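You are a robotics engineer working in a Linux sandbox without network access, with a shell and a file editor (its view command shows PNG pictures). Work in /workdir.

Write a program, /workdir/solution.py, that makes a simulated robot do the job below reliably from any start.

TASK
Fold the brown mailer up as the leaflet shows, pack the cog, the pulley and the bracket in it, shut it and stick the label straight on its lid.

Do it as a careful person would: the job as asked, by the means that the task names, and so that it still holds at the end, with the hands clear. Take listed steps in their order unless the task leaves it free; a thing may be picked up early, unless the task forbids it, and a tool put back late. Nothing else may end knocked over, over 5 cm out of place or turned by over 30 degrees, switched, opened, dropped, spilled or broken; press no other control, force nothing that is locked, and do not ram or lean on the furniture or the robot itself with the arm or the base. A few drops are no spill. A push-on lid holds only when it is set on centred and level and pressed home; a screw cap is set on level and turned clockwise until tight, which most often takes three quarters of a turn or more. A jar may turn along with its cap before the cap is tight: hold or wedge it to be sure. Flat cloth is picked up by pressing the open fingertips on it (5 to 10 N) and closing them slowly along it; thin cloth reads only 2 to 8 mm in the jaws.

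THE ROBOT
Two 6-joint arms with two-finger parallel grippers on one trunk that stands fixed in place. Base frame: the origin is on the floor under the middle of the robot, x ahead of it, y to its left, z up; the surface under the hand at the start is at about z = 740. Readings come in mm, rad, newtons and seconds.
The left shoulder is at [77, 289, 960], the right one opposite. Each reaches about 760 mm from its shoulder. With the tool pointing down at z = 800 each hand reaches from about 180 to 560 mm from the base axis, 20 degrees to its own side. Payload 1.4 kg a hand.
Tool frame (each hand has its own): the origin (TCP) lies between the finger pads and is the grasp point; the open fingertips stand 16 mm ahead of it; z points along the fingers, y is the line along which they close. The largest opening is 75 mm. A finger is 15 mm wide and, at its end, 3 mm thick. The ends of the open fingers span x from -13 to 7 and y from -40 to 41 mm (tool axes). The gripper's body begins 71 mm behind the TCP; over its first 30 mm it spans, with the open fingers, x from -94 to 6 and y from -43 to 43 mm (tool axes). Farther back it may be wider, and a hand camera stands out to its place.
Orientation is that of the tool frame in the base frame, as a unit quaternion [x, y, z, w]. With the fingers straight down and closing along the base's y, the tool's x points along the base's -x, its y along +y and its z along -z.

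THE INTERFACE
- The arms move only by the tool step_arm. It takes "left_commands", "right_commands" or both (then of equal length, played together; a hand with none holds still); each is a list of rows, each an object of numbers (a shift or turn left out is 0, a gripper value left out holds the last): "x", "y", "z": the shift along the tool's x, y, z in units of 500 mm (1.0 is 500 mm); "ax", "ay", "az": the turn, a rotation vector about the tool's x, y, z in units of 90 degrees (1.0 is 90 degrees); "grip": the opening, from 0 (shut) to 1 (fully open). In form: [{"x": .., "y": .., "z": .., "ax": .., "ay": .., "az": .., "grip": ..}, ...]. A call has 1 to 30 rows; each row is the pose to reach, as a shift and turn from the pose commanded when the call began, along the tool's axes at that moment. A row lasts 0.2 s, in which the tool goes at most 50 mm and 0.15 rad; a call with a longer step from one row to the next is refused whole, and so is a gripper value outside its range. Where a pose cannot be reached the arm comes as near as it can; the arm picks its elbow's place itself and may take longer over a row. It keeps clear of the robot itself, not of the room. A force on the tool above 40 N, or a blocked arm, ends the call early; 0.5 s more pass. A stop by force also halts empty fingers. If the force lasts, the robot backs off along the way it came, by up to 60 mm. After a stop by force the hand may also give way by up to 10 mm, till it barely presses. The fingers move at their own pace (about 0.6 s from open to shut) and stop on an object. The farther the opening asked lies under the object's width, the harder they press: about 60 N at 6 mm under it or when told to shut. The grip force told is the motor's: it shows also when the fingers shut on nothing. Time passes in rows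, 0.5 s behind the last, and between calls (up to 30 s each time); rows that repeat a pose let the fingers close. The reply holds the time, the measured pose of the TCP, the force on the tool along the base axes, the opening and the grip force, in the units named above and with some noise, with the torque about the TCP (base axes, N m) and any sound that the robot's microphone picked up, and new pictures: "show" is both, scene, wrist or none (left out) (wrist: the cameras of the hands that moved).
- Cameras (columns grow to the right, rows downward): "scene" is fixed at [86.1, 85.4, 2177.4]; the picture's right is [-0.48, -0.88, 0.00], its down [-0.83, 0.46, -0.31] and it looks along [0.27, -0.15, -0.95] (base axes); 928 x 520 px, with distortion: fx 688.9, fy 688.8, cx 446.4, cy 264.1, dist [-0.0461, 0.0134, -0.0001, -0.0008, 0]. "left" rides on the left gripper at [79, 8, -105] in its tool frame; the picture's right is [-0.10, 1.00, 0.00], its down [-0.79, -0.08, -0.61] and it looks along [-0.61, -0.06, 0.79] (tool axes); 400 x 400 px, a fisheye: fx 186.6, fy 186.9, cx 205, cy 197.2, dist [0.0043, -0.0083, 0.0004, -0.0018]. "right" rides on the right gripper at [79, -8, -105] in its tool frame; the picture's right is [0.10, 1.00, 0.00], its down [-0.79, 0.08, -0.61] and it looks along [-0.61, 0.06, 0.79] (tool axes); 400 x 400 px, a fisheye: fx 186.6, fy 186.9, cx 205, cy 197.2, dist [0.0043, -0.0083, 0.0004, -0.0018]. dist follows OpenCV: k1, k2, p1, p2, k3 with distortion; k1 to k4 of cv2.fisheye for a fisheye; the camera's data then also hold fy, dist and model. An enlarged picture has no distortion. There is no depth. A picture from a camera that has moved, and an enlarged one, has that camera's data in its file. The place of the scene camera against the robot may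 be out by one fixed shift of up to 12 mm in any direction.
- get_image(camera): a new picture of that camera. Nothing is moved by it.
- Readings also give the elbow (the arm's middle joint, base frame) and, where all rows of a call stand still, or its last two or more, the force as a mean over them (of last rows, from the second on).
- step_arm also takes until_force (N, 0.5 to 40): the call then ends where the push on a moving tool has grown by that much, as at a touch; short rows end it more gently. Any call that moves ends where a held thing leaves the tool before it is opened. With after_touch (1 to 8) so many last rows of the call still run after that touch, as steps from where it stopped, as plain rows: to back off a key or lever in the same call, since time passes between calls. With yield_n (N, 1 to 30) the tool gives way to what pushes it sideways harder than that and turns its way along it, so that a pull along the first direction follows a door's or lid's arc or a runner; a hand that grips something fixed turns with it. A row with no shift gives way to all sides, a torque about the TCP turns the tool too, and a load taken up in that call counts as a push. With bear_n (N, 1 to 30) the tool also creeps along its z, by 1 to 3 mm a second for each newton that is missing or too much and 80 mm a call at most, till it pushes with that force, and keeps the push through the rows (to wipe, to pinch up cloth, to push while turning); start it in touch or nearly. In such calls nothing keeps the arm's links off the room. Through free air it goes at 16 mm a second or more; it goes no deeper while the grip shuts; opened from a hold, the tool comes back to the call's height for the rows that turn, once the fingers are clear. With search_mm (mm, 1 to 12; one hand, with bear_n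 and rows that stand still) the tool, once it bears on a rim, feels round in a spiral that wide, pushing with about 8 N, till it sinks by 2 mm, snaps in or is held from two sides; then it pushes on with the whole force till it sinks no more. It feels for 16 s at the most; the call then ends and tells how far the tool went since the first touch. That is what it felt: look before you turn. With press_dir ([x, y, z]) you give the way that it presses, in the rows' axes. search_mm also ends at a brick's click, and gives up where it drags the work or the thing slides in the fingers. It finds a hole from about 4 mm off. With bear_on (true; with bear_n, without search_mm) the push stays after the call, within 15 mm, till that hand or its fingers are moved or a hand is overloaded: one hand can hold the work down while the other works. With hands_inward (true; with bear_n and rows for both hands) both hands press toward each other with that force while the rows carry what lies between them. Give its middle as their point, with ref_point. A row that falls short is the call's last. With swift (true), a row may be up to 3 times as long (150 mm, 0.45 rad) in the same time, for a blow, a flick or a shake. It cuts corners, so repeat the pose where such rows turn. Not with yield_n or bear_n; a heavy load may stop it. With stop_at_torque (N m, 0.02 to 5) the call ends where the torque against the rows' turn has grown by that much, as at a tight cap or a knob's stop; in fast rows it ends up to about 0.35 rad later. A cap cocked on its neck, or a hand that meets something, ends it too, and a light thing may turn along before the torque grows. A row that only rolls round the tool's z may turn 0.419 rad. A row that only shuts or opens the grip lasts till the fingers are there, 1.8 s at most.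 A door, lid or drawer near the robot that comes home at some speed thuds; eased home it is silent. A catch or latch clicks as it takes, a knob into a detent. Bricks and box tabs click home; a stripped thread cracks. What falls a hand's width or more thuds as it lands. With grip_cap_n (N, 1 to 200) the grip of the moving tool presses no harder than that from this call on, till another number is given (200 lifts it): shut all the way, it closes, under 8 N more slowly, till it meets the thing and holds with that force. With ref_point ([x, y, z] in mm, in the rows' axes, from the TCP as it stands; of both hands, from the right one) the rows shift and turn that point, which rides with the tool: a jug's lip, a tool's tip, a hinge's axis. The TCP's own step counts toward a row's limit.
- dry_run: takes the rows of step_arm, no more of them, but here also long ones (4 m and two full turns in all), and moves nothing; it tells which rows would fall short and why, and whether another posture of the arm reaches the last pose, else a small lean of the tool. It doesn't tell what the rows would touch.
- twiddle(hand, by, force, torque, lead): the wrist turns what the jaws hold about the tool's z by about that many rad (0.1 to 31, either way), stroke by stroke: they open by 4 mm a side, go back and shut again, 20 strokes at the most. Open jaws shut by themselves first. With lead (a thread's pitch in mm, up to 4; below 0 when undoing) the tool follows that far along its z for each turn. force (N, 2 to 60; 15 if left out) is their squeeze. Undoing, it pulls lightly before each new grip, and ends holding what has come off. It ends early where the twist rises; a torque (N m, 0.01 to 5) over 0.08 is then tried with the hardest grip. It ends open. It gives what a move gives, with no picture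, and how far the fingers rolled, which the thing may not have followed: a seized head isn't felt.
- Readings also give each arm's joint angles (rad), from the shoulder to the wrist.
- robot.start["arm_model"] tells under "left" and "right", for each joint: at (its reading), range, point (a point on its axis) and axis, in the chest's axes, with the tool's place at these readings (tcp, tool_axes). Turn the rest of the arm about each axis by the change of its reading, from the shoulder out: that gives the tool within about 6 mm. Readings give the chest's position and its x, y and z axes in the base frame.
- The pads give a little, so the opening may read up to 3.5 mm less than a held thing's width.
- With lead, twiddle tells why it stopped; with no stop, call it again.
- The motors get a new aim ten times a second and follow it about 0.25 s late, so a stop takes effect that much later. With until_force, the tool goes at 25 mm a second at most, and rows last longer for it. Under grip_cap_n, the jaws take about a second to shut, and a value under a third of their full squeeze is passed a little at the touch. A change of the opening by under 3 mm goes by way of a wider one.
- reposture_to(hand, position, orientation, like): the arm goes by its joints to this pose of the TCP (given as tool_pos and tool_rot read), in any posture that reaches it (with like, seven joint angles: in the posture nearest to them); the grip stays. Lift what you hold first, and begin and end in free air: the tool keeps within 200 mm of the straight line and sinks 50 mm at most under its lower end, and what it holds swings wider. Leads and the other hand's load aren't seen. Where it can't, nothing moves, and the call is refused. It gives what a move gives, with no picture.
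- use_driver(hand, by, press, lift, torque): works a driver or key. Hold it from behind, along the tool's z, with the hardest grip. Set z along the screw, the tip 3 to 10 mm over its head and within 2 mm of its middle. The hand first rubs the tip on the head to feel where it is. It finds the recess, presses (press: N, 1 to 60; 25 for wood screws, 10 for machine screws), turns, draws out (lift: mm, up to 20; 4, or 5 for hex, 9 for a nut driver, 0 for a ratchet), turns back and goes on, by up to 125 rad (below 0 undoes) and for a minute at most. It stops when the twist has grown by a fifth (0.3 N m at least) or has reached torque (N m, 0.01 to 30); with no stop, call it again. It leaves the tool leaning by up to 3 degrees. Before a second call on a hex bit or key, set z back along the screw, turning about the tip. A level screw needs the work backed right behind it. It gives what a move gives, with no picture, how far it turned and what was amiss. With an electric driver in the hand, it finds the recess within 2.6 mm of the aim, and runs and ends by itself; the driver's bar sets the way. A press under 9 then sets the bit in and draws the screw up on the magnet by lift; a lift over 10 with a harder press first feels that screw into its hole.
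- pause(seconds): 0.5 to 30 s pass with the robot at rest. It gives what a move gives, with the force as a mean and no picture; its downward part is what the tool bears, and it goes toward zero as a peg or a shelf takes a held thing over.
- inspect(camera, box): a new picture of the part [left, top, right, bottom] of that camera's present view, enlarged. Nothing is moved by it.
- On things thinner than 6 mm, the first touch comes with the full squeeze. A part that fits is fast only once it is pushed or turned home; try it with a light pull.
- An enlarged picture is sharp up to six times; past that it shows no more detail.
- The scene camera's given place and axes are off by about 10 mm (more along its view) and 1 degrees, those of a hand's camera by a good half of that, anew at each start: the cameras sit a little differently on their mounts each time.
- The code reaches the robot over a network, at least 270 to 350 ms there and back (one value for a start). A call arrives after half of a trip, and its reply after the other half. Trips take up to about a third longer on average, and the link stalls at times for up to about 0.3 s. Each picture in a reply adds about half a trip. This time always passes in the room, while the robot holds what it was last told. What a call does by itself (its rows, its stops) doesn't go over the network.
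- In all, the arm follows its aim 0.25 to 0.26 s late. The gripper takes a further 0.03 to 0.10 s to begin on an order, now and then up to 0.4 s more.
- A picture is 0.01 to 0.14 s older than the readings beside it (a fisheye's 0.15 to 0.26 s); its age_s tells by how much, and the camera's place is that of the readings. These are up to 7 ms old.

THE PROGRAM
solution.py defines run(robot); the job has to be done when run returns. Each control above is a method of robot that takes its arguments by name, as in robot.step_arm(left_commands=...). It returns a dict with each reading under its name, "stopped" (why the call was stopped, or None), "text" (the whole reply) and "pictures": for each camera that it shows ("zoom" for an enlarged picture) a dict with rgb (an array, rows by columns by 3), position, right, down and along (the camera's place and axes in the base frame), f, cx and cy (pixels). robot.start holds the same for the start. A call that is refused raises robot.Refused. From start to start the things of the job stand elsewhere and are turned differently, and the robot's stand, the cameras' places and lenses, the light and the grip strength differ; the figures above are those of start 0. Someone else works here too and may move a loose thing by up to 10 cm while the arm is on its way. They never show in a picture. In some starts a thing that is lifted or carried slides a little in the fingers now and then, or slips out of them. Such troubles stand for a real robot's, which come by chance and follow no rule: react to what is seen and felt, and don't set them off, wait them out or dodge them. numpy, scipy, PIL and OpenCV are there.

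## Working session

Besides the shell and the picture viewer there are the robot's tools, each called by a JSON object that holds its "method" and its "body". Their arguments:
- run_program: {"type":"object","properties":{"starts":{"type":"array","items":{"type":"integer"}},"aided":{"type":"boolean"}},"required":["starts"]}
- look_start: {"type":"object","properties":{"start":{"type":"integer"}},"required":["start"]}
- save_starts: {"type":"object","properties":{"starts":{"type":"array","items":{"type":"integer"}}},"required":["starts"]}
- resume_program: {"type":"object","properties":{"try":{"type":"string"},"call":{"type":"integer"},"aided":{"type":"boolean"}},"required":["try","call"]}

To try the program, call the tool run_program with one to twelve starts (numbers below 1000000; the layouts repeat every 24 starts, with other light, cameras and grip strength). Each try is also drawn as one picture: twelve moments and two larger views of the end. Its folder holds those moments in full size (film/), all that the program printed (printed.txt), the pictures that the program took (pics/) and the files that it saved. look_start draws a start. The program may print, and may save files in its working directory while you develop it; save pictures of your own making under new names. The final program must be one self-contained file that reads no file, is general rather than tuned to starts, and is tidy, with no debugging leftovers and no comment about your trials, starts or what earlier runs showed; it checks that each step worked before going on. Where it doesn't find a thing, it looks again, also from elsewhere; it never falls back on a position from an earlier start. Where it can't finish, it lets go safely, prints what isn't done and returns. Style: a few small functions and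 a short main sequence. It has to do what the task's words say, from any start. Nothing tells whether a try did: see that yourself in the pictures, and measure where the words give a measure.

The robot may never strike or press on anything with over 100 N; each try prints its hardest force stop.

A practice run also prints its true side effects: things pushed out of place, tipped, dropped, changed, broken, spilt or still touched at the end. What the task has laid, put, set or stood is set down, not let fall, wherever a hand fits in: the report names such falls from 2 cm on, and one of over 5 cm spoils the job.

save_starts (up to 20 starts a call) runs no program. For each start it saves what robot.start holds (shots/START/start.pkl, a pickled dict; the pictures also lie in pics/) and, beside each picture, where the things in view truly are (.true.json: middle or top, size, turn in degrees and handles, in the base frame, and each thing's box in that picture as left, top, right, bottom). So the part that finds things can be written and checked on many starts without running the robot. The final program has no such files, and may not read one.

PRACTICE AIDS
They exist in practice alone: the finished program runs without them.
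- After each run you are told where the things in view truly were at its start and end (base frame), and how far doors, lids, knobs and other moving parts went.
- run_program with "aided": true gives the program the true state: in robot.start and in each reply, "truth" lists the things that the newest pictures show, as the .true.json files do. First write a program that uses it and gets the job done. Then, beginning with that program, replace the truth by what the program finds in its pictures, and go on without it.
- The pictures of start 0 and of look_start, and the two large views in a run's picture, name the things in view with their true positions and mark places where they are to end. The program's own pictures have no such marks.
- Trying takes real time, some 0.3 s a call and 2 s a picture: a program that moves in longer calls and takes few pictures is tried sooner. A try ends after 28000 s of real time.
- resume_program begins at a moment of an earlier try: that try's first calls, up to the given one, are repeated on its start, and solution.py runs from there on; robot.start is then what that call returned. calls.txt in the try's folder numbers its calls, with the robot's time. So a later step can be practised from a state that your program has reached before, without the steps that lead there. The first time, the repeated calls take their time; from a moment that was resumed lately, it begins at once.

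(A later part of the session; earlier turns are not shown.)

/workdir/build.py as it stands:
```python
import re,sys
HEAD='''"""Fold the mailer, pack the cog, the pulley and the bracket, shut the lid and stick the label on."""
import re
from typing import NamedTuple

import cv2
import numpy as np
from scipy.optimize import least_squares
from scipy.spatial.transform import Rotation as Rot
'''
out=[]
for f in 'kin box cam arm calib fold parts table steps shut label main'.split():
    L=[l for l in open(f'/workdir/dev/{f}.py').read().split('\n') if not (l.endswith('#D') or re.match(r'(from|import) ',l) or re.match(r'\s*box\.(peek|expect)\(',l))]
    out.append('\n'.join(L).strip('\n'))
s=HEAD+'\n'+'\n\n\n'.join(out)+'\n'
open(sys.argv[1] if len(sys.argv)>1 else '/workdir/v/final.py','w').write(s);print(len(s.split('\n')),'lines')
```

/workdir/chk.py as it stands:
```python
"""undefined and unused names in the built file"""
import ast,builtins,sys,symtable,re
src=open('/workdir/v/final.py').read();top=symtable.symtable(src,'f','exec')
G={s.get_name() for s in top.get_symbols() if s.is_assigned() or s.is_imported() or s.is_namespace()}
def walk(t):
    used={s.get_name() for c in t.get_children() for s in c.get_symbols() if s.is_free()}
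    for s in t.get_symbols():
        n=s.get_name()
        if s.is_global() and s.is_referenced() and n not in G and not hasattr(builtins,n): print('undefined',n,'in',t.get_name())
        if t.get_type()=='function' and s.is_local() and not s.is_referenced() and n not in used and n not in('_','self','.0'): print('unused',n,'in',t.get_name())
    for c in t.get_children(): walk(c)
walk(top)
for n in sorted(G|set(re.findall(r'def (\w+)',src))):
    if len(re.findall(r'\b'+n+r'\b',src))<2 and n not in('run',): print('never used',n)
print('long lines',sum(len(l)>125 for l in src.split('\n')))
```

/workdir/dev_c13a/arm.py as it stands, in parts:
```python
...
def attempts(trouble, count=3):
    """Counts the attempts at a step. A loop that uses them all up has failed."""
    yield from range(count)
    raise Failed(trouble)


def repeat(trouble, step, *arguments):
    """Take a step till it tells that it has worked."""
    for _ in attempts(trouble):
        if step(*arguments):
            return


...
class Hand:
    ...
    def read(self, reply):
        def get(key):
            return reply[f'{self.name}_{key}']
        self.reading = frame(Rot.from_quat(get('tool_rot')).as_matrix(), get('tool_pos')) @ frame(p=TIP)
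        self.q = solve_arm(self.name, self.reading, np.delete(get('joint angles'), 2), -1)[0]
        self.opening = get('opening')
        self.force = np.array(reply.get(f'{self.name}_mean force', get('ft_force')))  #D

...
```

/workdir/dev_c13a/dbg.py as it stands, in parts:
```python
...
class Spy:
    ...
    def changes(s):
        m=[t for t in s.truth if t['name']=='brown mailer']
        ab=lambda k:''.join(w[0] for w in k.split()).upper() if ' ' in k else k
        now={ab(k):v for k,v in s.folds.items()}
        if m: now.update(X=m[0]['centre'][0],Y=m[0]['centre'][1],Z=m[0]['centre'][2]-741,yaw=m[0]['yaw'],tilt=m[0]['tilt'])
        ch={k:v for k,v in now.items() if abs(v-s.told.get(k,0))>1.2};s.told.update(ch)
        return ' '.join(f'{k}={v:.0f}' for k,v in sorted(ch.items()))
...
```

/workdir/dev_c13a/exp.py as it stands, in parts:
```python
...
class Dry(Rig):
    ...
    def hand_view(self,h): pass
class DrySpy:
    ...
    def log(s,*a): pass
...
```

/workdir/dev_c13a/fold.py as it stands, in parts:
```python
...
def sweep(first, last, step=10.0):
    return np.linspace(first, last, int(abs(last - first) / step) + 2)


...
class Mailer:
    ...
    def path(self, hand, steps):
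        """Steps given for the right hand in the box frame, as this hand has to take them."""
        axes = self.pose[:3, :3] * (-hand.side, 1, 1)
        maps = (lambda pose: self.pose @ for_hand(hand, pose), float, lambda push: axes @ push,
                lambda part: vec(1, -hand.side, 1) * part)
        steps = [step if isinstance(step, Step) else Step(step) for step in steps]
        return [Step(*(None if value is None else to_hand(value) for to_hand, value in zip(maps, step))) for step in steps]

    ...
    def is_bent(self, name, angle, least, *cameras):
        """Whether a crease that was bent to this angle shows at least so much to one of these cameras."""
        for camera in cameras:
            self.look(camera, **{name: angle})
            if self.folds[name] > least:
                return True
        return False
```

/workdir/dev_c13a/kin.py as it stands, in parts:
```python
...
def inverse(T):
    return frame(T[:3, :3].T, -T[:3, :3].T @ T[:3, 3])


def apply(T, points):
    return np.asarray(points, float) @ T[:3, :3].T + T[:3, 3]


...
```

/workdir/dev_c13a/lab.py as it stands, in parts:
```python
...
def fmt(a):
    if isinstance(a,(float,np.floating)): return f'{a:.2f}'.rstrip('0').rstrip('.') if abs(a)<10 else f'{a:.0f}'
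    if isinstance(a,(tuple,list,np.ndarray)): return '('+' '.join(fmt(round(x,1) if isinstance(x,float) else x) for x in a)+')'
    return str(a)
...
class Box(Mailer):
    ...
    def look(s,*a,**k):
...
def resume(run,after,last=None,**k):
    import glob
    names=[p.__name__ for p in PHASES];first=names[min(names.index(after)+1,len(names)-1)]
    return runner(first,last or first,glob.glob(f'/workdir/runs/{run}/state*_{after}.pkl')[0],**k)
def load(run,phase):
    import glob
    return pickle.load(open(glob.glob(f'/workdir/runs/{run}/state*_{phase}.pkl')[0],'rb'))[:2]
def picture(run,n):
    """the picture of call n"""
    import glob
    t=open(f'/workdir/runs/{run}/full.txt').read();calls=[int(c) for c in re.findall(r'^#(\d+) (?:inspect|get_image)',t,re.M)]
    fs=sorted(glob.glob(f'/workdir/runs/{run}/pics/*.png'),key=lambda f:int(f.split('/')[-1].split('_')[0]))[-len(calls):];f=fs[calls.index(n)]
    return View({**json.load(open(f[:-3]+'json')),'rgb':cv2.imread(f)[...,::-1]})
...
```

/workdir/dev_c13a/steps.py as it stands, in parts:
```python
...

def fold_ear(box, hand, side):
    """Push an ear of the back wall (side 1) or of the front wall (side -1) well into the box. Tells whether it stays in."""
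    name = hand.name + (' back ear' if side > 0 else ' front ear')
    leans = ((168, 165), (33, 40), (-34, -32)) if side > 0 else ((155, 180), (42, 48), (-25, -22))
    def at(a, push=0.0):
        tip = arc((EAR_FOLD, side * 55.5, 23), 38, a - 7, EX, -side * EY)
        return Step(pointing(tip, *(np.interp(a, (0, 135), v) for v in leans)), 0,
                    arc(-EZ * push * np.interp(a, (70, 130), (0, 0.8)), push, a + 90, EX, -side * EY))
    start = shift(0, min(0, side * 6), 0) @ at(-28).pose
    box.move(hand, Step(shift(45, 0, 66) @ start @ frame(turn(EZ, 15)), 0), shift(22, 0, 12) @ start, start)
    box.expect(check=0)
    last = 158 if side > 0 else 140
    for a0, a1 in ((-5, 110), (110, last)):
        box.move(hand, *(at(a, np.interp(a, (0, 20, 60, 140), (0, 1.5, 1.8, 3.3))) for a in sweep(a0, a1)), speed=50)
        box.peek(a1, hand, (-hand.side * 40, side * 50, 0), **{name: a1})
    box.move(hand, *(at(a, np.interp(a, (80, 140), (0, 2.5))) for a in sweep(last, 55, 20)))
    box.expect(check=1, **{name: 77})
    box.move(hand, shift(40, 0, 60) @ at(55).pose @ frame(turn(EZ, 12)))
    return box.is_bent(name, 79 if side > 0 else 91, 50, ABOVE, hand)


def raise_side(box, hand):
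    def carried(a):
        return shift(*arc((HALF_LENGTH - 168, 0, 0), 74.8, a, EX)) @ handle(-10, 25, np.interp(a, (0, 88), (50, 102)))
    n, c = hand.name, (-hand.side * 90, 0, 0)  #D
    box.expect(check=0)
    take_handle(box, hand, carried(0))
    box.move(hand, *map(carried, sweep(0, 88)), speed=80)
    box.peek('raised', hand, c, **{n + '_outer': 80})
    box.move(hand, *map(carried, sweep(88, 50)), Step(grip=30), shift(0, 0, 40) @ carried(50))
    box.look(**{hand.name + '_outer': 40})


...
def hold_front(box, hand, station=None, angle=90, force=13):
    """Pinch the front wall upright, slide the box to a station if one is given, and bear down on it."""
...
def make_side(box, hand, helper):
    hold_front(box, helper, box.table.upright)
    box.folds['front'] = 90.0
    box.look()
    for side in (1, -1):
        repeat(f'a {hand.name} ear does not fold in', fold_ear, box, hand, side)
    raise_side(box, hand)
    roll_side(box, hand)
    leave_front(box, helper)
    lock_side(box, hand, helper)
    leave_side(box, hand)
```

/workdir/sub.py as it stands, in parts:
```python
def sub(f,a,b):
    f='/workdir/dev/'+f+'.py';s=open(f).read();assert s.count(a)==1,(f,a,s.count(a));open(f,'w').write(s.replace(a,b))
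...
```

View /workdir/v/m.png

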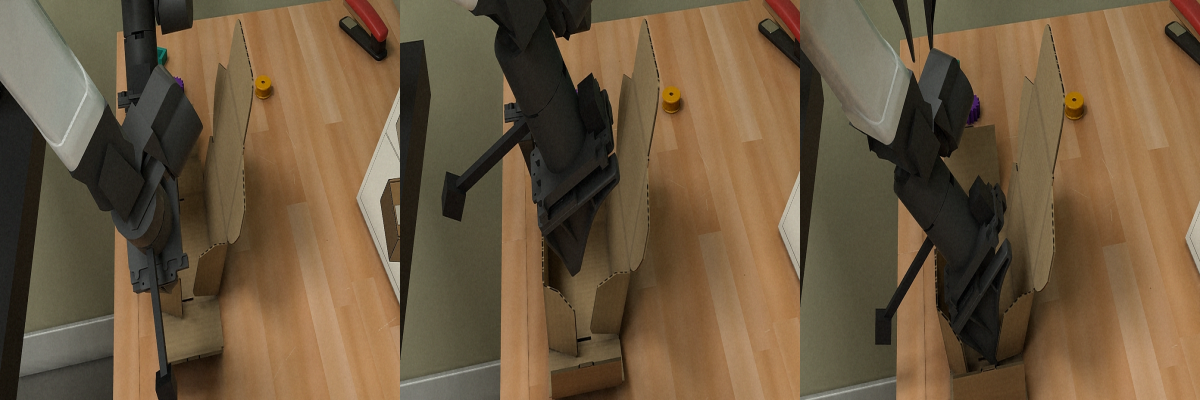

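```bash
cd /workdir; cat > st.py <<'E'
import sys,re
r,a,b=sys.argv[1],int(sys.argv[2]),int(sys.argv[3]);keys=sys.argv[4].split(',')
t=open(f'runs/{r}/full.txt').read()
for m in re.finditer(r'^#(\d+) (\w+) (.*?)\n(.*?)(?=^#\d+ |\Z)',t,re.M|re.S):
    n=int(m[1])
    if a<=n<=b:
        last=m[4].strip().split('\n')[-1]
        print(n,m[2],m[3].replace('_commands','')[:30],re.findall(r'_opening: ([\d.]+)',m[4]),' '.join(re.findall(r'^box.*? t\d+',last)+[w for w in last.split() if w.split('=')[0] in keys]))
E
python st.py 109_start2008 296 310 RO,RT,RI,RFE,RBE,front,back; grep -E "fold_ear|raise_side" runs/109_start94/log.txt | head -3; python - <<'E'
import sys; sys.path.insert(0,'/workdir/dev')
from lab import *
import glob
out={}
for f in glob.glob('runs/10[19]_*/look*.pkl')+glob.glob('runs/09[1-8]_*/look*.pkl'):
    who,v,prior,T,tf,pose,folds=pickle.load(open(f,'rb'))
    if who.startswith(('fold_ear','raise_side')):
        k=list(prior[2])[0].replace('_',' ');out.setdefault(k,[]).append((round(tf.get(k,-99)),round(folds[k])))
for k,v in out.items():
    v=np.array(v);print(k,len(v),'true',np.percentile(v[:,0],(0,3,10,50,90,100)),'seen',np.percentile(v[:,1],(0,3,10,50,90,100)),sorted(map(tuple,v.tolist()),key=lambda p:p[1])[:7])
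E
```

```text
296 inspect {'camera': 'scene', 'box': [29 [] box[416, 115, 742] -89 t0 back=72 front=90 RBE=77 RFE=-14 RI=34 RT=9
297 step_arm {'right': 8} ['2.7', '0.0'] box[416, 115, 742] -90 t0 back=72 front=90 RFE=-14 RI=34 RT=9
298 step_arm {'right': 15} ['2.7', '0.0'] box[416, 115, 742] -90 t0 back=72 front=90 RBE=77 RFE=102 RI=34 RT=9
299 step_arm {'right': 5} ['2.7', '0.0'] box[415, 115, 742] -90 t0 back=72 front=90 RBE=77 RFE=117 RI=34 RT=9
300 step_arm {'right': 6} ['2.7', '0.0'] box[415, 115, 742] -90 t0 back=72 front=90 RBE=77 RFE=61 RI=34 RT=9
301 step_arm {'right': 3} ['2.7', '0.0'] box[415, 115, 742] -90 t0 back=72 front=90 RBE=77 RFE=61 RI=34 RT=9
302 inspect {'camera': 'scene', 'box': [29 [] box[415, 115, 742] -90 t0 back=72 front=90 RBE=77 RFE=61 RI=34 RT=9
303 step_arm {'right': 19} ['2.7', '39.7'] box[415, 115, 742] -90 t0 back=72 front=90 RFE=61 RI=34 RT=9
304 step_arm {'right': 12} ['2.7', '2.2'] box[415, 115, 741] -90 t0 back=72 front=90 RBE=77 RFE=61 RI=39 RT=10
305 step_arm {'right': 19} ['3.5', '2.2'] box[417, 108, 752] -91 t5 front=83 RBE=77 RFE=66 RI=48 RO=24 RT=37
306 step_arm {'right': 9} ['2.4', '30.2'] box[417, 111, 746] -91 t3 back=72 front=89 RFE=61 RI=34 RT=15
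307 inspect {'camera': 'scene', 'box': [29 [] box[417, 111, 746] -91 t3 back=72 front=89 RFE=61 RI=34 RT=15
308 step_arm {'right': 6} ['2.4', '60.2'] box[417, 111, 746] -91 t3 back=72 front=89 RFE=61 RI=34 RO=8 RT=15
309 step_arm {'right': 24} ['2.4', '50.5'] box[418, 116, 741] -90 t0 back=72 front=89 RBE=78 RFE=78 RI=103 RO=18 RT=35
310 step_arm {'right': 8} ['2.4', '45.6'] box[419, 117, 741] -90 t0 back=72 front=89 RBE=65 RFE=29 RI=56 RO=4 RT=15
#313 fold_ear RBE=75 Y=137 back=69 yaw=-89  
#319 fold_ear RFE=91  
#324 raise_side RBE=84 RI=29 RO=78  
right outer 40 true [24.   73.17 74.   77.5  79.1  80.  ] seen [12.   26.17 31.9  35.   50.5  68.  ] [(24, 12), (77, 26), (76, 27), (78, 31), (76, 32), (73, 32), (74, 32)]
right front ear 40 true [61.   89.17 91.   91.   92.   92.  ] seen [57.   80.04 91.   92.5  93.1  95.  ] [(61, 57), (89, 78), (91, 90), (92, 91), (91, 91), (91, 91), (91, 91)]
right back ear 40 true [74.   74.17 75.   77.5  80.   82.  ] seen [69.   73.17 74.9  78.   81.   83.  ] [(79, 69), (74, 73), (75, 74), (75, 74), (75, 75), (75, 75), (75, 75)]
left back ear 39 true [77.  78.  78.8 80.  81.  81. ] seen [78. 78. 79. 80. 82. 88.] [(77, 78), (79, 78), (79, 78), (79, 79), (79, 79), (78, 79), (78, 79)]
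left front ear 41 true [91. 91. 91. 92. 92. 92.] seen [-6.  52.6 90.  92.  94.  95. ] [(92, -6), (91, 46), (91, 79), (92, 90), (91, 90), (92, 90), (91, 91)]
left outer 39 true [ 0.  0.  0. 80. 82. 84.] seen [-20.   -10.48  22.6   35.    38.2   70.  ] [(79, -20), (80, -13), (79, 5), (79, 21), (81, 23), (81, 25), (80, 27)]
```

```bash
cd /workdir; python - <<'E'
from sub import *
sub('steps','''def fold_ear(box, hand, side):
    """Push an ear of the back wall (side 1) or of the front wall (side -1) well into the box. Tells whether it stays in."""''','''def fold_ear(box, hand, side, attempt):
    """Push an ear of the back wall (side 1) or of the front wall (side -1) well into the box, farther and harder at
    each attempt. Tells whether it stays in far enough not to jam the side wall."""''')
sub('steps',"    last = 158 if side > 0 else 140\n","    last, force = (158 if side > 0 else 140) + 6 * attempt, 3.3 + attempt\n")
sub('steps',"(0, 1.5, 1.8, 3.3))) for a in sweep(a0, a1)), speed=50)","(0, 1.5, 1.8, force))) for a in sweep(a0, a1)), speed=50)")
sub('steps',"    return box.is_bent(name, 79 if side > 0 else 91, 50, ABOVE, hand)","    return box.is_bent(name, 79 if side > 0 else 91, 69 - 3 * attempt, ABOVE, hand)")
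sub('steps',"""        repeat(f'a {hand.name} ear does not fold in', fold_ear, box, hand, side)
""","""        for attempt in attempts(f'a {hand.name} ear does not fold in'):
            if fold_ear(box, hand, side, attempt):
                break
""")
E
ls runs/109_start2008/state*; cat > solution.py <<'E'
import sys; sys.path.insert(0,'/workdir/dev')
from lab import *
run=resume('109_start2008','raise_walls',last='stick_label',peek=('right_side',))
E
```

```text
runs/109_start2008/state203_lay_out.pkl
runs/109_start2008/state257_crease_walls.pkl
runs/109_start2008/state285_raise_walls.pkl
runs/109_start2008/state53_survey.pkl
```

{"method": "resume_program", "body": {"try": "109_start2008", "call": 285, "aided": true}}

```text
start 2008: the program ran to its end; ended at 747 s after 117 calls; force stops 0; side effects: post box right back ear is still touched; post box right front ear is still touched; picture: runs/110_start2008/film.png
truly, at the start (base frame, mm): brown mailer middle [458.0, 58.0, 741.0], turned -92.0 degrees; cog middle [418.0, 403.0, 748.0], turned 28.0 degrees; brown mailer inside top [462.0, 58.0, 743.0], turned -92.0 degrees; pulley middle [625.0, 269.0, 748.0], turned -12.0 degrees; bracket middle [310.0, 348.0, 748.0], turned 162.0 degrees; label middle [567.0, -311.0, 815.0], turned -91.0 degrees; brown mailer left front ear middle [378.0, 174.0, 741.0], turned to -0.0 degrees (shut 90.0, open 0.0); brown mailer left wall top middle [464.0, 223.0, 741.0], turned to -0.0 degrees (shut 90.0, open 0.0); brown mailer left inner wall middle [465.0, 259.0, 741.0], turned to -0.0 degrees (shut 90.0, open 0.0); brown mailer left outer wall middle [463.0, 186.0, 741.0], turned to -0.0 degrees (shut 90.0, open 0.0); brown mailer right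 front ear middle [371.0, -51.0, 741.0], turned to -0.0 degrees (shut 90.0, open 0.0); brown mailer front wall middle [373.0, 61.0, 741.0], turned to 0.0 degrees (shut 90.0, open 0.0); brown mailer right outer wall middle [454.0, -69.0, 741.0], turned to -0.0 degrees (shut 90.0, open 0.0); brown mailer right wall top middle [453.0, -106.0, 741.0], turned to -0.0 degrees (shut 90.0, open 0.0); brown mailer left back ear middle [546.0, 168.0, 741.0], turned to 0.0 degrees (shut 90.0, open 0.0); brown mailer right inner wall middle [452.0, -143.0, 741.0], turned to -0.0 degrees (shut 90.0, open 0.0)
truly, at the end (base frame, mm): brown mailer middle [403.0, 105.0, 751.0], turned -86.0 degrees; cog middle [425.0, 450.0, 748.0], turned 35.0 degrees; brown mailer inside top [407.0, 105.0, 753.0], turned -86.0 degrees; pulley middle [630.0, 417.0, 748.0], turned 0.0 degrees; bracket middle [388.0, 552.0, 748.0], turned 153.0 degrees; label middle [567.0, -311.0, 815.0], turned -91.0 degrees; brown mailer right outer wall middle [411.0, -22.0, 742.0], turned to 6.8 degrees (shut 90.0, open 0.0); brown mailer right back ear middle [448.0, 11.0, 779.0], turned to 81.6 degrees (shut 90.0, open 0.0); brown mailer right front ear middle [381.0, 4.0, 773.0], turned to 74.8 degrees (shut 90.0, open 0.0); brown mailer right inner wall middle [413.0, -52.0, 776.0], turned to 92.0 degrees (shut 90.0, open 0.0); brown mailer right wall top middle [414.0, -59.0, 743.0], turned to 15.7 degrees (shut 90.0, open 0.0); brown mailer back wall middle [463.0, 105.0, 784.0], turned to 74.8 degrees (shut 90.0, open 0.0); brown mailer front wall middle [352.0, 98.0, 785.0], turned to 91.2 degrees (shut 90.0, open 0.0); brown mailer right lid wing middle [493.0, -8.0, 853.0], turned to -1.3 degrees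 (shut 90.0, open 0.0); brown mailer left front ear middle [340.0, 208.0, 796.0], turned to -13.6 degrees (shut 90.0, open 0.0); brown mailer left inner wall middle [390.0, 295.0, 793.0], turned to 33.6 degrees (shut 90.0, open 0.0)
truly, parts that move: brown mailer left front ear turns from 90 (shut) to 0 (open) degrees: -0 at the start, -32.3 to -0 on the way, -13.6 at the end; brown mailer left wall top turns from 90 (shut) to 0 (open) degrees: -0 at the start, -0 to 21.9 on the way, 7.6 at the end; brown mailer left inner wall turns from 90 (shut) to 0 (open) degrees: -0 at the start, -0.1 to 68.7 on the way, 33.6 at the end; brown mailer left outer wall turns from 90 (shut) to 0 (open) degrees: -0 at the start, -0.9 to 4.9 on the way, -0.9 at the end; brown mailer right front ear turns from 90 (shut) to 0 (open) degrees: -0 at the start, -32.3 to 120.5 on the way, 74.8 at the end; brown mailer front wall turns from 90 (shut) to 0 (open) degrees: 0 at the start, 0 to 149 on the way, 91.2 at the end; brown mailer right outer wall turns from 90 (shut) to 0 (open) degrees: -0 at the start, -0.1 to 25.4 on the way, 6.8 at the end; brown mailer right wall top turns from 90 (shut) to 0 (open) degrees: -0 at the start, -0 to 33.9 on the way, 15.7 at the end
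```

```bash
cd /workdir; head -32 runs/110_start2008/log.txt | cut -c1-170; cat > t76.py <<'E'
from t64 import *
r='110_start2008'
t=open(f'runs/{r}/log.txt').read()
ns=[int(n) for n in re.findall(r'#(\d+)  \. (?:110|14\d|15\d)',t)][2:6]
ims=[cv2.resize(np.uint8(picture(r,n).rgb[...,::-1]*1.0),(400,400),interpolation=cv2.INTER_AREA) for n in ns[:2]+ns[3:]]
cv2.imwrite('v/m.png',np.uint8(255*(np.hstack(ims)/255)**.65))
E
python t76.py; grep -h -A1 -E "^#[0-9]+  \. 110 " runs/0[5-9]*/log.txt | grep -E "RFE" | tail -4 | cut -c1-150
```

```text
#290 make_side X=415 Y=113 back=76 front=90 yaw=-90  
#293  . 110 81 18 23 | 78 19 24 | F 2 -1 1 | 0.0 RBE=112 back=84
#295  . 158 57 37 23 | 65 43 18 | F 1 -4 2 | 0.0 RBE=153 RI=37 back=71
#298 fold_ear RBE=82 RI=34 ERR (1.7 -1.3 0.7) 
#301  . 110 81 -18 23 | 87 -25 18 | F 5 1 1 | 0.0 RFE=102
#303  . 140 64 -28 23 | 85 -28 16 | F 9 4 6 | 0.0 RFE=120
#306 fold_ear RFE=64 Y=115 ERR (1.7 -0.1 0.1) 
#308 fold_ear*  ERR (5.5 -1.6 0.8) !RFE+30 
#312  . raised 86 -10 122 | 133 -9 104 | F 9 -0 -4 | 2.2 LO=5 RFE=70 RI=49 RO=25 RT=34 X=418 Y=107 Z=9 front=84 tilt=5
#314 raise_side LBE=-4 RFE=64 RI=34 RT=14 Z=6 front=88 ERR (-11 -1.3 0.4) !RFE+26 
#317  . over 51 10 52 | 61 5 57 | F 4 -4 7 | 46.4 LO=1 RFE=77 RI=104 RO=18 RT=34 X=420 Y=117 Z=0 tilt=0
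#319  . astride 75 19 10 | 86 19 5 | F 4 0 6 | 46.4 RFE=82 RI=148 RO=4 RT=32
#323 lock_side RI=149 RT=30  !RO+85 !RI-39 
#326  . back 52 48 186 | 53 49 186 | F 1 4 -1 | 0.0 RI=150 RT=28 back=91 lid=3 tuck=1
#328  . closed 90 19 10 | 91 18 4 | F -1 1 9 | 11.9 RFE=76 RI=154 RO=5 RT=26 X=415 Y=123 Z=4 lid=2 tilt=2 yaw=-88
#330  . 20 90 19 10 | 94 15 1 | F -1 1 15 | 11.3 RBE=80 RFE=78 X=417 Y=121 Z=7 back=89 lid=4 tilt=4
#332  . 24 90 19 10 | 95 15 1 | F -1 1 15 | 10.0 yaw=-90
#334  . 27 90 19 10 | 96 15 0 | F -1 1 16 | 11.6 RW=-2 Y=119
#336  . 27 90 19 10 | 97 15 1 | F -1 1 16 | 9.5 RFE=80
#340 lock_side RFE=78 RO=6 X=415 Y=117 Z=5 back=80 lid=1 ERR (2.3 -0.8 -0.1) !RO+80 !RI-44 
#345  . closed 90 19 10 | 95 17 4 | F -0 1 11 | 11.9 RFE=77 RO=0 Z=0 tilt=0
#346 STOP row 4 (right hand): the held thing left the tool
#349  . 20 90 19 10 | 93 12 0 | F -2 2 15 | 12.2 RBE=82 RFE=80 RI=93 RO=5 RT=16 Y=115 back=78
#351  . 24 90 19 10 | 95 12 0 | F -1 1 17 | 10.0 
#353  . 27 90 19 10 | 96 12 0 | F -1 1 17 | 11.9 RBE=79 RFE=76
#355  . 27 90 19 10 | 96 12 0 | F -1 1 17 | 10.5 
#361 lock_side RFE=70 X=410 Y=112 front=91 yaw=-86 ERR (2 -0.5 -0.3) !RFE+18 !RO+74 !RI+17 !RT+19 
#364  . back 52 48 186 | 53 50 185 | F 2 5 -0 | 0.0 X=407 Y=114 back=88 lid=5
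#366  . closed 90 19 10 | 93 15 1 | F -1 1 13 | 12.4 RBE=70 RFE=71 X=400 Y=119 Z=6 lid=2 tilt=4 yaw=-82
#368  . 20 90 19 10 | 95 12 -1 | F -2 2 17 | 11.3 RBE=82 RFE=80 RO=6 X=406 Y=114 Z=10 tilt=6 yaw=-86
#369 STOP row 3 (right hand): the held thing left the tool
#370 STOP row 7 (right hand): the held thing left the tool
#302  . 110 81 -18 23 | 82 -23 21 | F 4 -0 3 | 0.0 RFE=124
#304  . 140 64 -28 23 | 65 -32 20 | F 4 1 4 | 0.0 RFE=172
```

View /workdir/v/m.png

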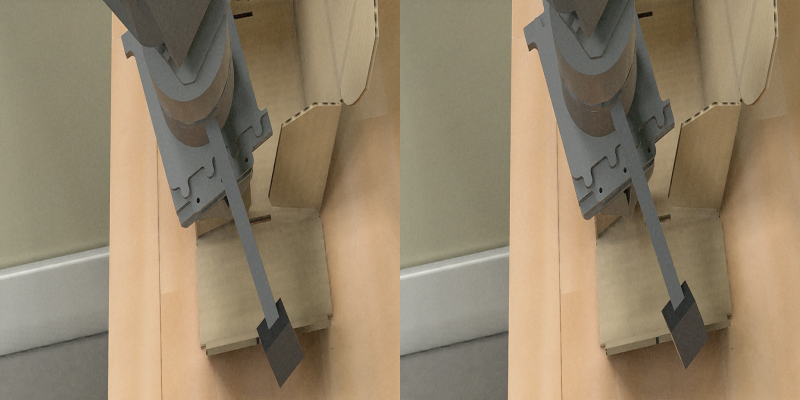

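```bash
cd /workdir; python - <<'E'
from sub import *
sub('steps',"    return box.is_bent(name, 79 if side > 0 else 91, 69 - 3 * attempt, ABOVE, hand)","    cameras = (ABOVE,) if attempt < 2 else (ABOVE, hand)\n    return box.is_bent(name, 79 if side > 0 else 91, (68 if side > 0 else 75) - 3 * attempt, *cameras)")
E
cat > solution.py <<'E'
import sys; sys.path.insert(0,'/workdir/dev')
from lab import *
def ears(box):
    L,R=box.rig.hands
    def peek(tag,hand,*a,**k):
        I=inverse(box.pose)
        box.rig.hand_view(L,apply(box.pose,[(x,y,z) for x in (50,130) for y in (-90,40) for z in (-10,110)]))
        box.S.log(' .',tag,fmt((I@hand.goal)[:3,3]),fmt((I@hand.pose)[:3,3]),fmt(I[:3,:3]@hand.force),fmt(np.degrees(hand.q-hand.goal_q)),box.S.folds['front'],box.S.changes())
    hold_front(box,L,box.table.upright);box.folds['front']=90.;box.look()
    fold_ear(box,R,1,0)
    box.peek=peek
    for a in range(3):
        if fold_ear(box,R,-1,a): break
    del box.peek
run=resume('109_start2008','raise_walls',extra=ears)
E
```

```text
(no output)
```

{"method": "resume_program", "body": {"try": "109_start2008", "call": 285, "aided": true}}

```text
start 2008: the program ran to its end; ended at 569 s after 31 calls; force stops 0; side effects: post box front is still touched; picture: runs/111_start2008/film.png
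truly, at the start (base frame, mm): brown mailer middle [458.0, 58.0, 741.0], turned -92.0 degrees; cog middle [418.0, 403.0, 748.0], turned 28.0 degrees; brown mailer inside top [462.0, 58.0, 743.0], turned -92.0 degrees; pulley middle [625.0, 269.0, 748.0], turned -12.0 degrees; bracket middle [310.0, 348.0, 748.0], turned 162.0 degrees; label middle [567.0, -311.0, 815.0], turned -91.0 degrees; brown mailer left front ear middle [378.0, 174.0, 741.0], turned to -0.0 degrees (shut 90.0, open 0.0); brown mailer left wall top middle [464.0, 223.0, 741.0], turned to -0.0 degrees (shut 90.0, open 0.0); brown mailer left inner wall middle [465.0, 259.0, 741.0], turned to -0.0 degrees (shut 90.0, open 0.0); brown mailer left outer wall middle [463.0, 186.0, 741.0], turned to -0.0 degrees (shut 90.0, open 0.0); brown mailer right front ear middle [371.0, -51.0, 741.0], turned to -0.0 degrees (shut 90.0, open 0.0); brown mailer front wall middle [373.0, 61.0, 741.0], turned to 0.0 degrees (shut 90.0, open 0.0); brown mailer right outer wall middle [454.0, -69.0, 741.0], turned to -0.0 degrees (shut 90.0, open 0.0); brown mailer right wall top middle [453.0, -106.0, 741.0], turned to -0.0 degrees (shut 90.0, open 0.0); brown mailer left back ear middle [546.0, 168.0, 741.0], turned to 0.0 degrees (shut 90.0, open 0.0); brown mailer right inner wall middle [452.0, -143.0, 741.0], turned to -0.0 degrees (shut 90.0, open 0.0)
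truly, at the end (base frame, mm): brown mailer middle [414.0, 115.0, 741.0], turned -90.0 degrees; cog middle [425.0, 450.0, 748.0], turned 35.0 degrees; brown mailer inside top [418.0, 115.0, 743.0], turned -90.0 degrees; pulley middle [630.0, 417.0, 748.0], turned 0.0 degrees; bracket middle [388.0, 552.0, 748.0], turned 153.0 degrees; label middle [567.0, -311.0, 815.0], turned -91.0 degrees; brown mailer left front ear middle [358.0, 227.0, 774.0], turned to -13.4 degrees (shut 90.0, open 0.0); brown mailer front wall middle [362.0, 115.0, 775.0], turned to 90.0 degrees (shut 90.0, open 0.0); brown mailer right inner wall middle [413.0, -77.0, 765.0], turned to 33.6 degrees (shut 90.0, open 0.0); brown mailer right wall top middle [413.0, -50.0, 742.0], turned to 9.7 degrees (shut 90.0, open 0.0); brown mailer right front ear middle [385.0, 28.0, 774.0], turned to 97.9 degrees (shut 90.0, open 0.0); brown mailer left outer wall middle [415.0, 242.0, 742.0], turned to 0.4 degrees (shut 90.0, open 0.0); brown mailer right outer wall middle [413.0, -13.0, 742.0], turned to 0.0 degrees (shut 90.0, open 0.0); brown mailer right back ear middle [455.0, 20.0, 780.0], turned to 77.9 degrees (shut 90.0, open 0.0); brown mailer back wall middle [477.0, 114.0, 774.0], turned to 70.7 degrees (shut 90.0, open 0.0); brown mailer left wall top middle [415.0, 280.0, 742.0], turned to 7.6 degrees (shut 90.0, open 0.0)
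truly, parts that move: brown mailer left front ear turns from 90 (shut) to 0 (open) degrees: -0 at the start, -13.4 to -0 on the way, -13.4 at the end; brown mailer left wall top turns from 90 (shut) to 0 (open) degrees: -0 at the start, -0 to 7.7 on the way, 7.6 at the end; brown mailer left inner wall turns from 90 (shut) to 0 (open) degrees: -0 at the start, -0 to 35.6 on the way, 35.4 at the end; brown mailer left outer wall turns from 90 (shut) to 0 (open) degrees: -0 at the start, -0 to 0.6 on the way, 0.4 at the end; brown mailer right front ear turns from 90 (shut) to 0 (open) degrees: -0 at the start, -14 to 172 on the way, 97.9 at the end; brown mailer front wall turns from 90 (shut) to 0 (open) degrees: 0 at the start, 0 to 90.2 on the way, 90 at the end; brown mailer right outer wall turns from 90 (shut) to 0 (open) degrees: -0 at the start, -0 to 0.1 on the way, 0 at the end; brown mailer right wall top turns from 90 (shut) to 0 (open) degrees: -0 at the start, -0 to 9.7 on the way, 9.7 at the end
```

```bash
cd /workdir; r=$(ls runs | tail -1); cut -c1-170 runs/$r/log.txt; grep -E " G |calibrated" runs/109_start2008/log.txt; cat > t76.py <<'E'
from t64 import *
r=sys.argv[1]
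t=open(f'runs/{r}/log.txt').read()
ns=[int(n) for n in re.findall(r'#(\d+)  \. ',t)][:4]
ims=[cv2.resize(np.uint8(picture(r,n).rgb[...,::-1]*1.0),(400,400),interpolation=cv2.INTER_AREA) for n in ns[:2]+ns[3:]]
cv2.imwrite('v/m.png',np.uint8(255*(np.hstack(ims)/255)**.65))
E
python t76.py $r
```

```text
#290 ears X=415 Y=112 back=76 front=90 yaw=-90  
#296 fold_ear RBE=78 Y=114 back=71 ERR (2.3 -1.4 0.5) 
#300  . 110 (81 -18 23) (86 -25 18) (4.2 -0.5 1.4) (-0.1 0.1 0.4 1.4 -0.4 -0.3) 90.1 RFE=103
#303  . 140 (64 -28 23) (84 -29 17) (8.6 2.4 5.2) (-1.6 -0.2 0.4 3.3 0.9 0.4) 90.0 RFE=121
#306 fold_ear RFE=68 ERR (1.7 0.1 0.1) 
#310  . 110 (81 -18 23) (79 -23 23) (3.7 0.9 2.1) (0.1 0 -0 0.4 -1.2 0.2) 90.2 RFE=130
#313  . 146 (61 -31 23) (65 -32 21) (3.2 4.8 3.9) (-0.5 0.1 0.3 0.2 -0.4 0.8) 89.9 RFE=172
#316 fold_ear RFE=98 ERR (1.7 -0 0.1) !RFE-18 
#316 == ears
#46 calibrated (6 6) 0.89 3.14
#46 G (-8.3 -2.8 -0.3)
#199 calibrated (12 12) 0.98 3.95
#199 G (-10 -2.2 -0.4)
```

View /workdir/v/m.png

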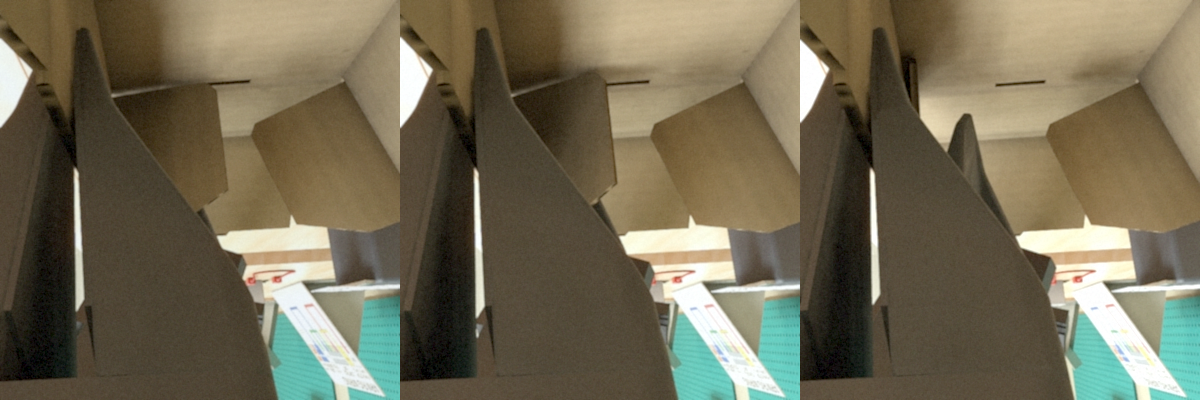

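```bash
cd /workdir; python build.py; python chk.py; python build.py /workdir/solution.py; cp solution.py v/final_112.py; cp -r dev dev_c13b; grep -n "def sight_label" -A18 solution.py; awk 'length>125' solution.py | wc -l
```

```text
2043 lines
unused margin in surroundings
unused corners in surroundings
unused pose in cover
unused pose in outline_in
unused frames in outline_in
unused centres in gravity_torques
unused weights in gravity_torques
unused speed in move_both
unused plan in move_both
unused names in visible_edges
unused creases in visible_edges
unused sharp in visible_edges
unused blur in climb
unused maps in path
unused radius in circle
unused centre in circle
unused outline in prism
unused overview in find_parts
unused pitches in grasps
unused table in put_aside
unused laid in put_aside
unused swing in put_aside
unused only in make_ready
unused pose in lay_in
unused hand in spot
unused give in fold_wing
unused lean in tuck_in
long lines 0
2043 lines
1857:def sight_label(box, helper, expected, least):
1858-    """The label's pose near where it is expected, seen from above or else by the helping hand's camera, or None."""
1859-    rig, near, label = box.rig, apply(expected, raised(circle(90))), None
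1860-    for camera in (ABOVE, helper):
1861-        if camera:
1862-            rig.jump(helper, box.pose @ for_hand(helper, posture((70, 10, 190), -10, 5)))
1863-        view = rig.hand_view(camera, near) if camera else rig.scene_view(near)
1864-        rough = spot_label(view, expected, 90, range(-30, 31, 4), least)
1865-        if rough is not None:
1866-            fine, clear = fit_label(view, rough, 0.12)
1867-            label = rough @ planar(0, 0, yaw_of(inverse(rough) @ fine))
1868-            if clear:
1869-                break
1870-    return label
1871-
1872-
1873-def lay_label(box, hand, helper, grasp):
1874-    """Set the label's far edge on the lid, hold it there with the other hand, and draw the fingers out from its near end."""
1875-    def held(dip, height=0.0, bend=0.0):
0
```

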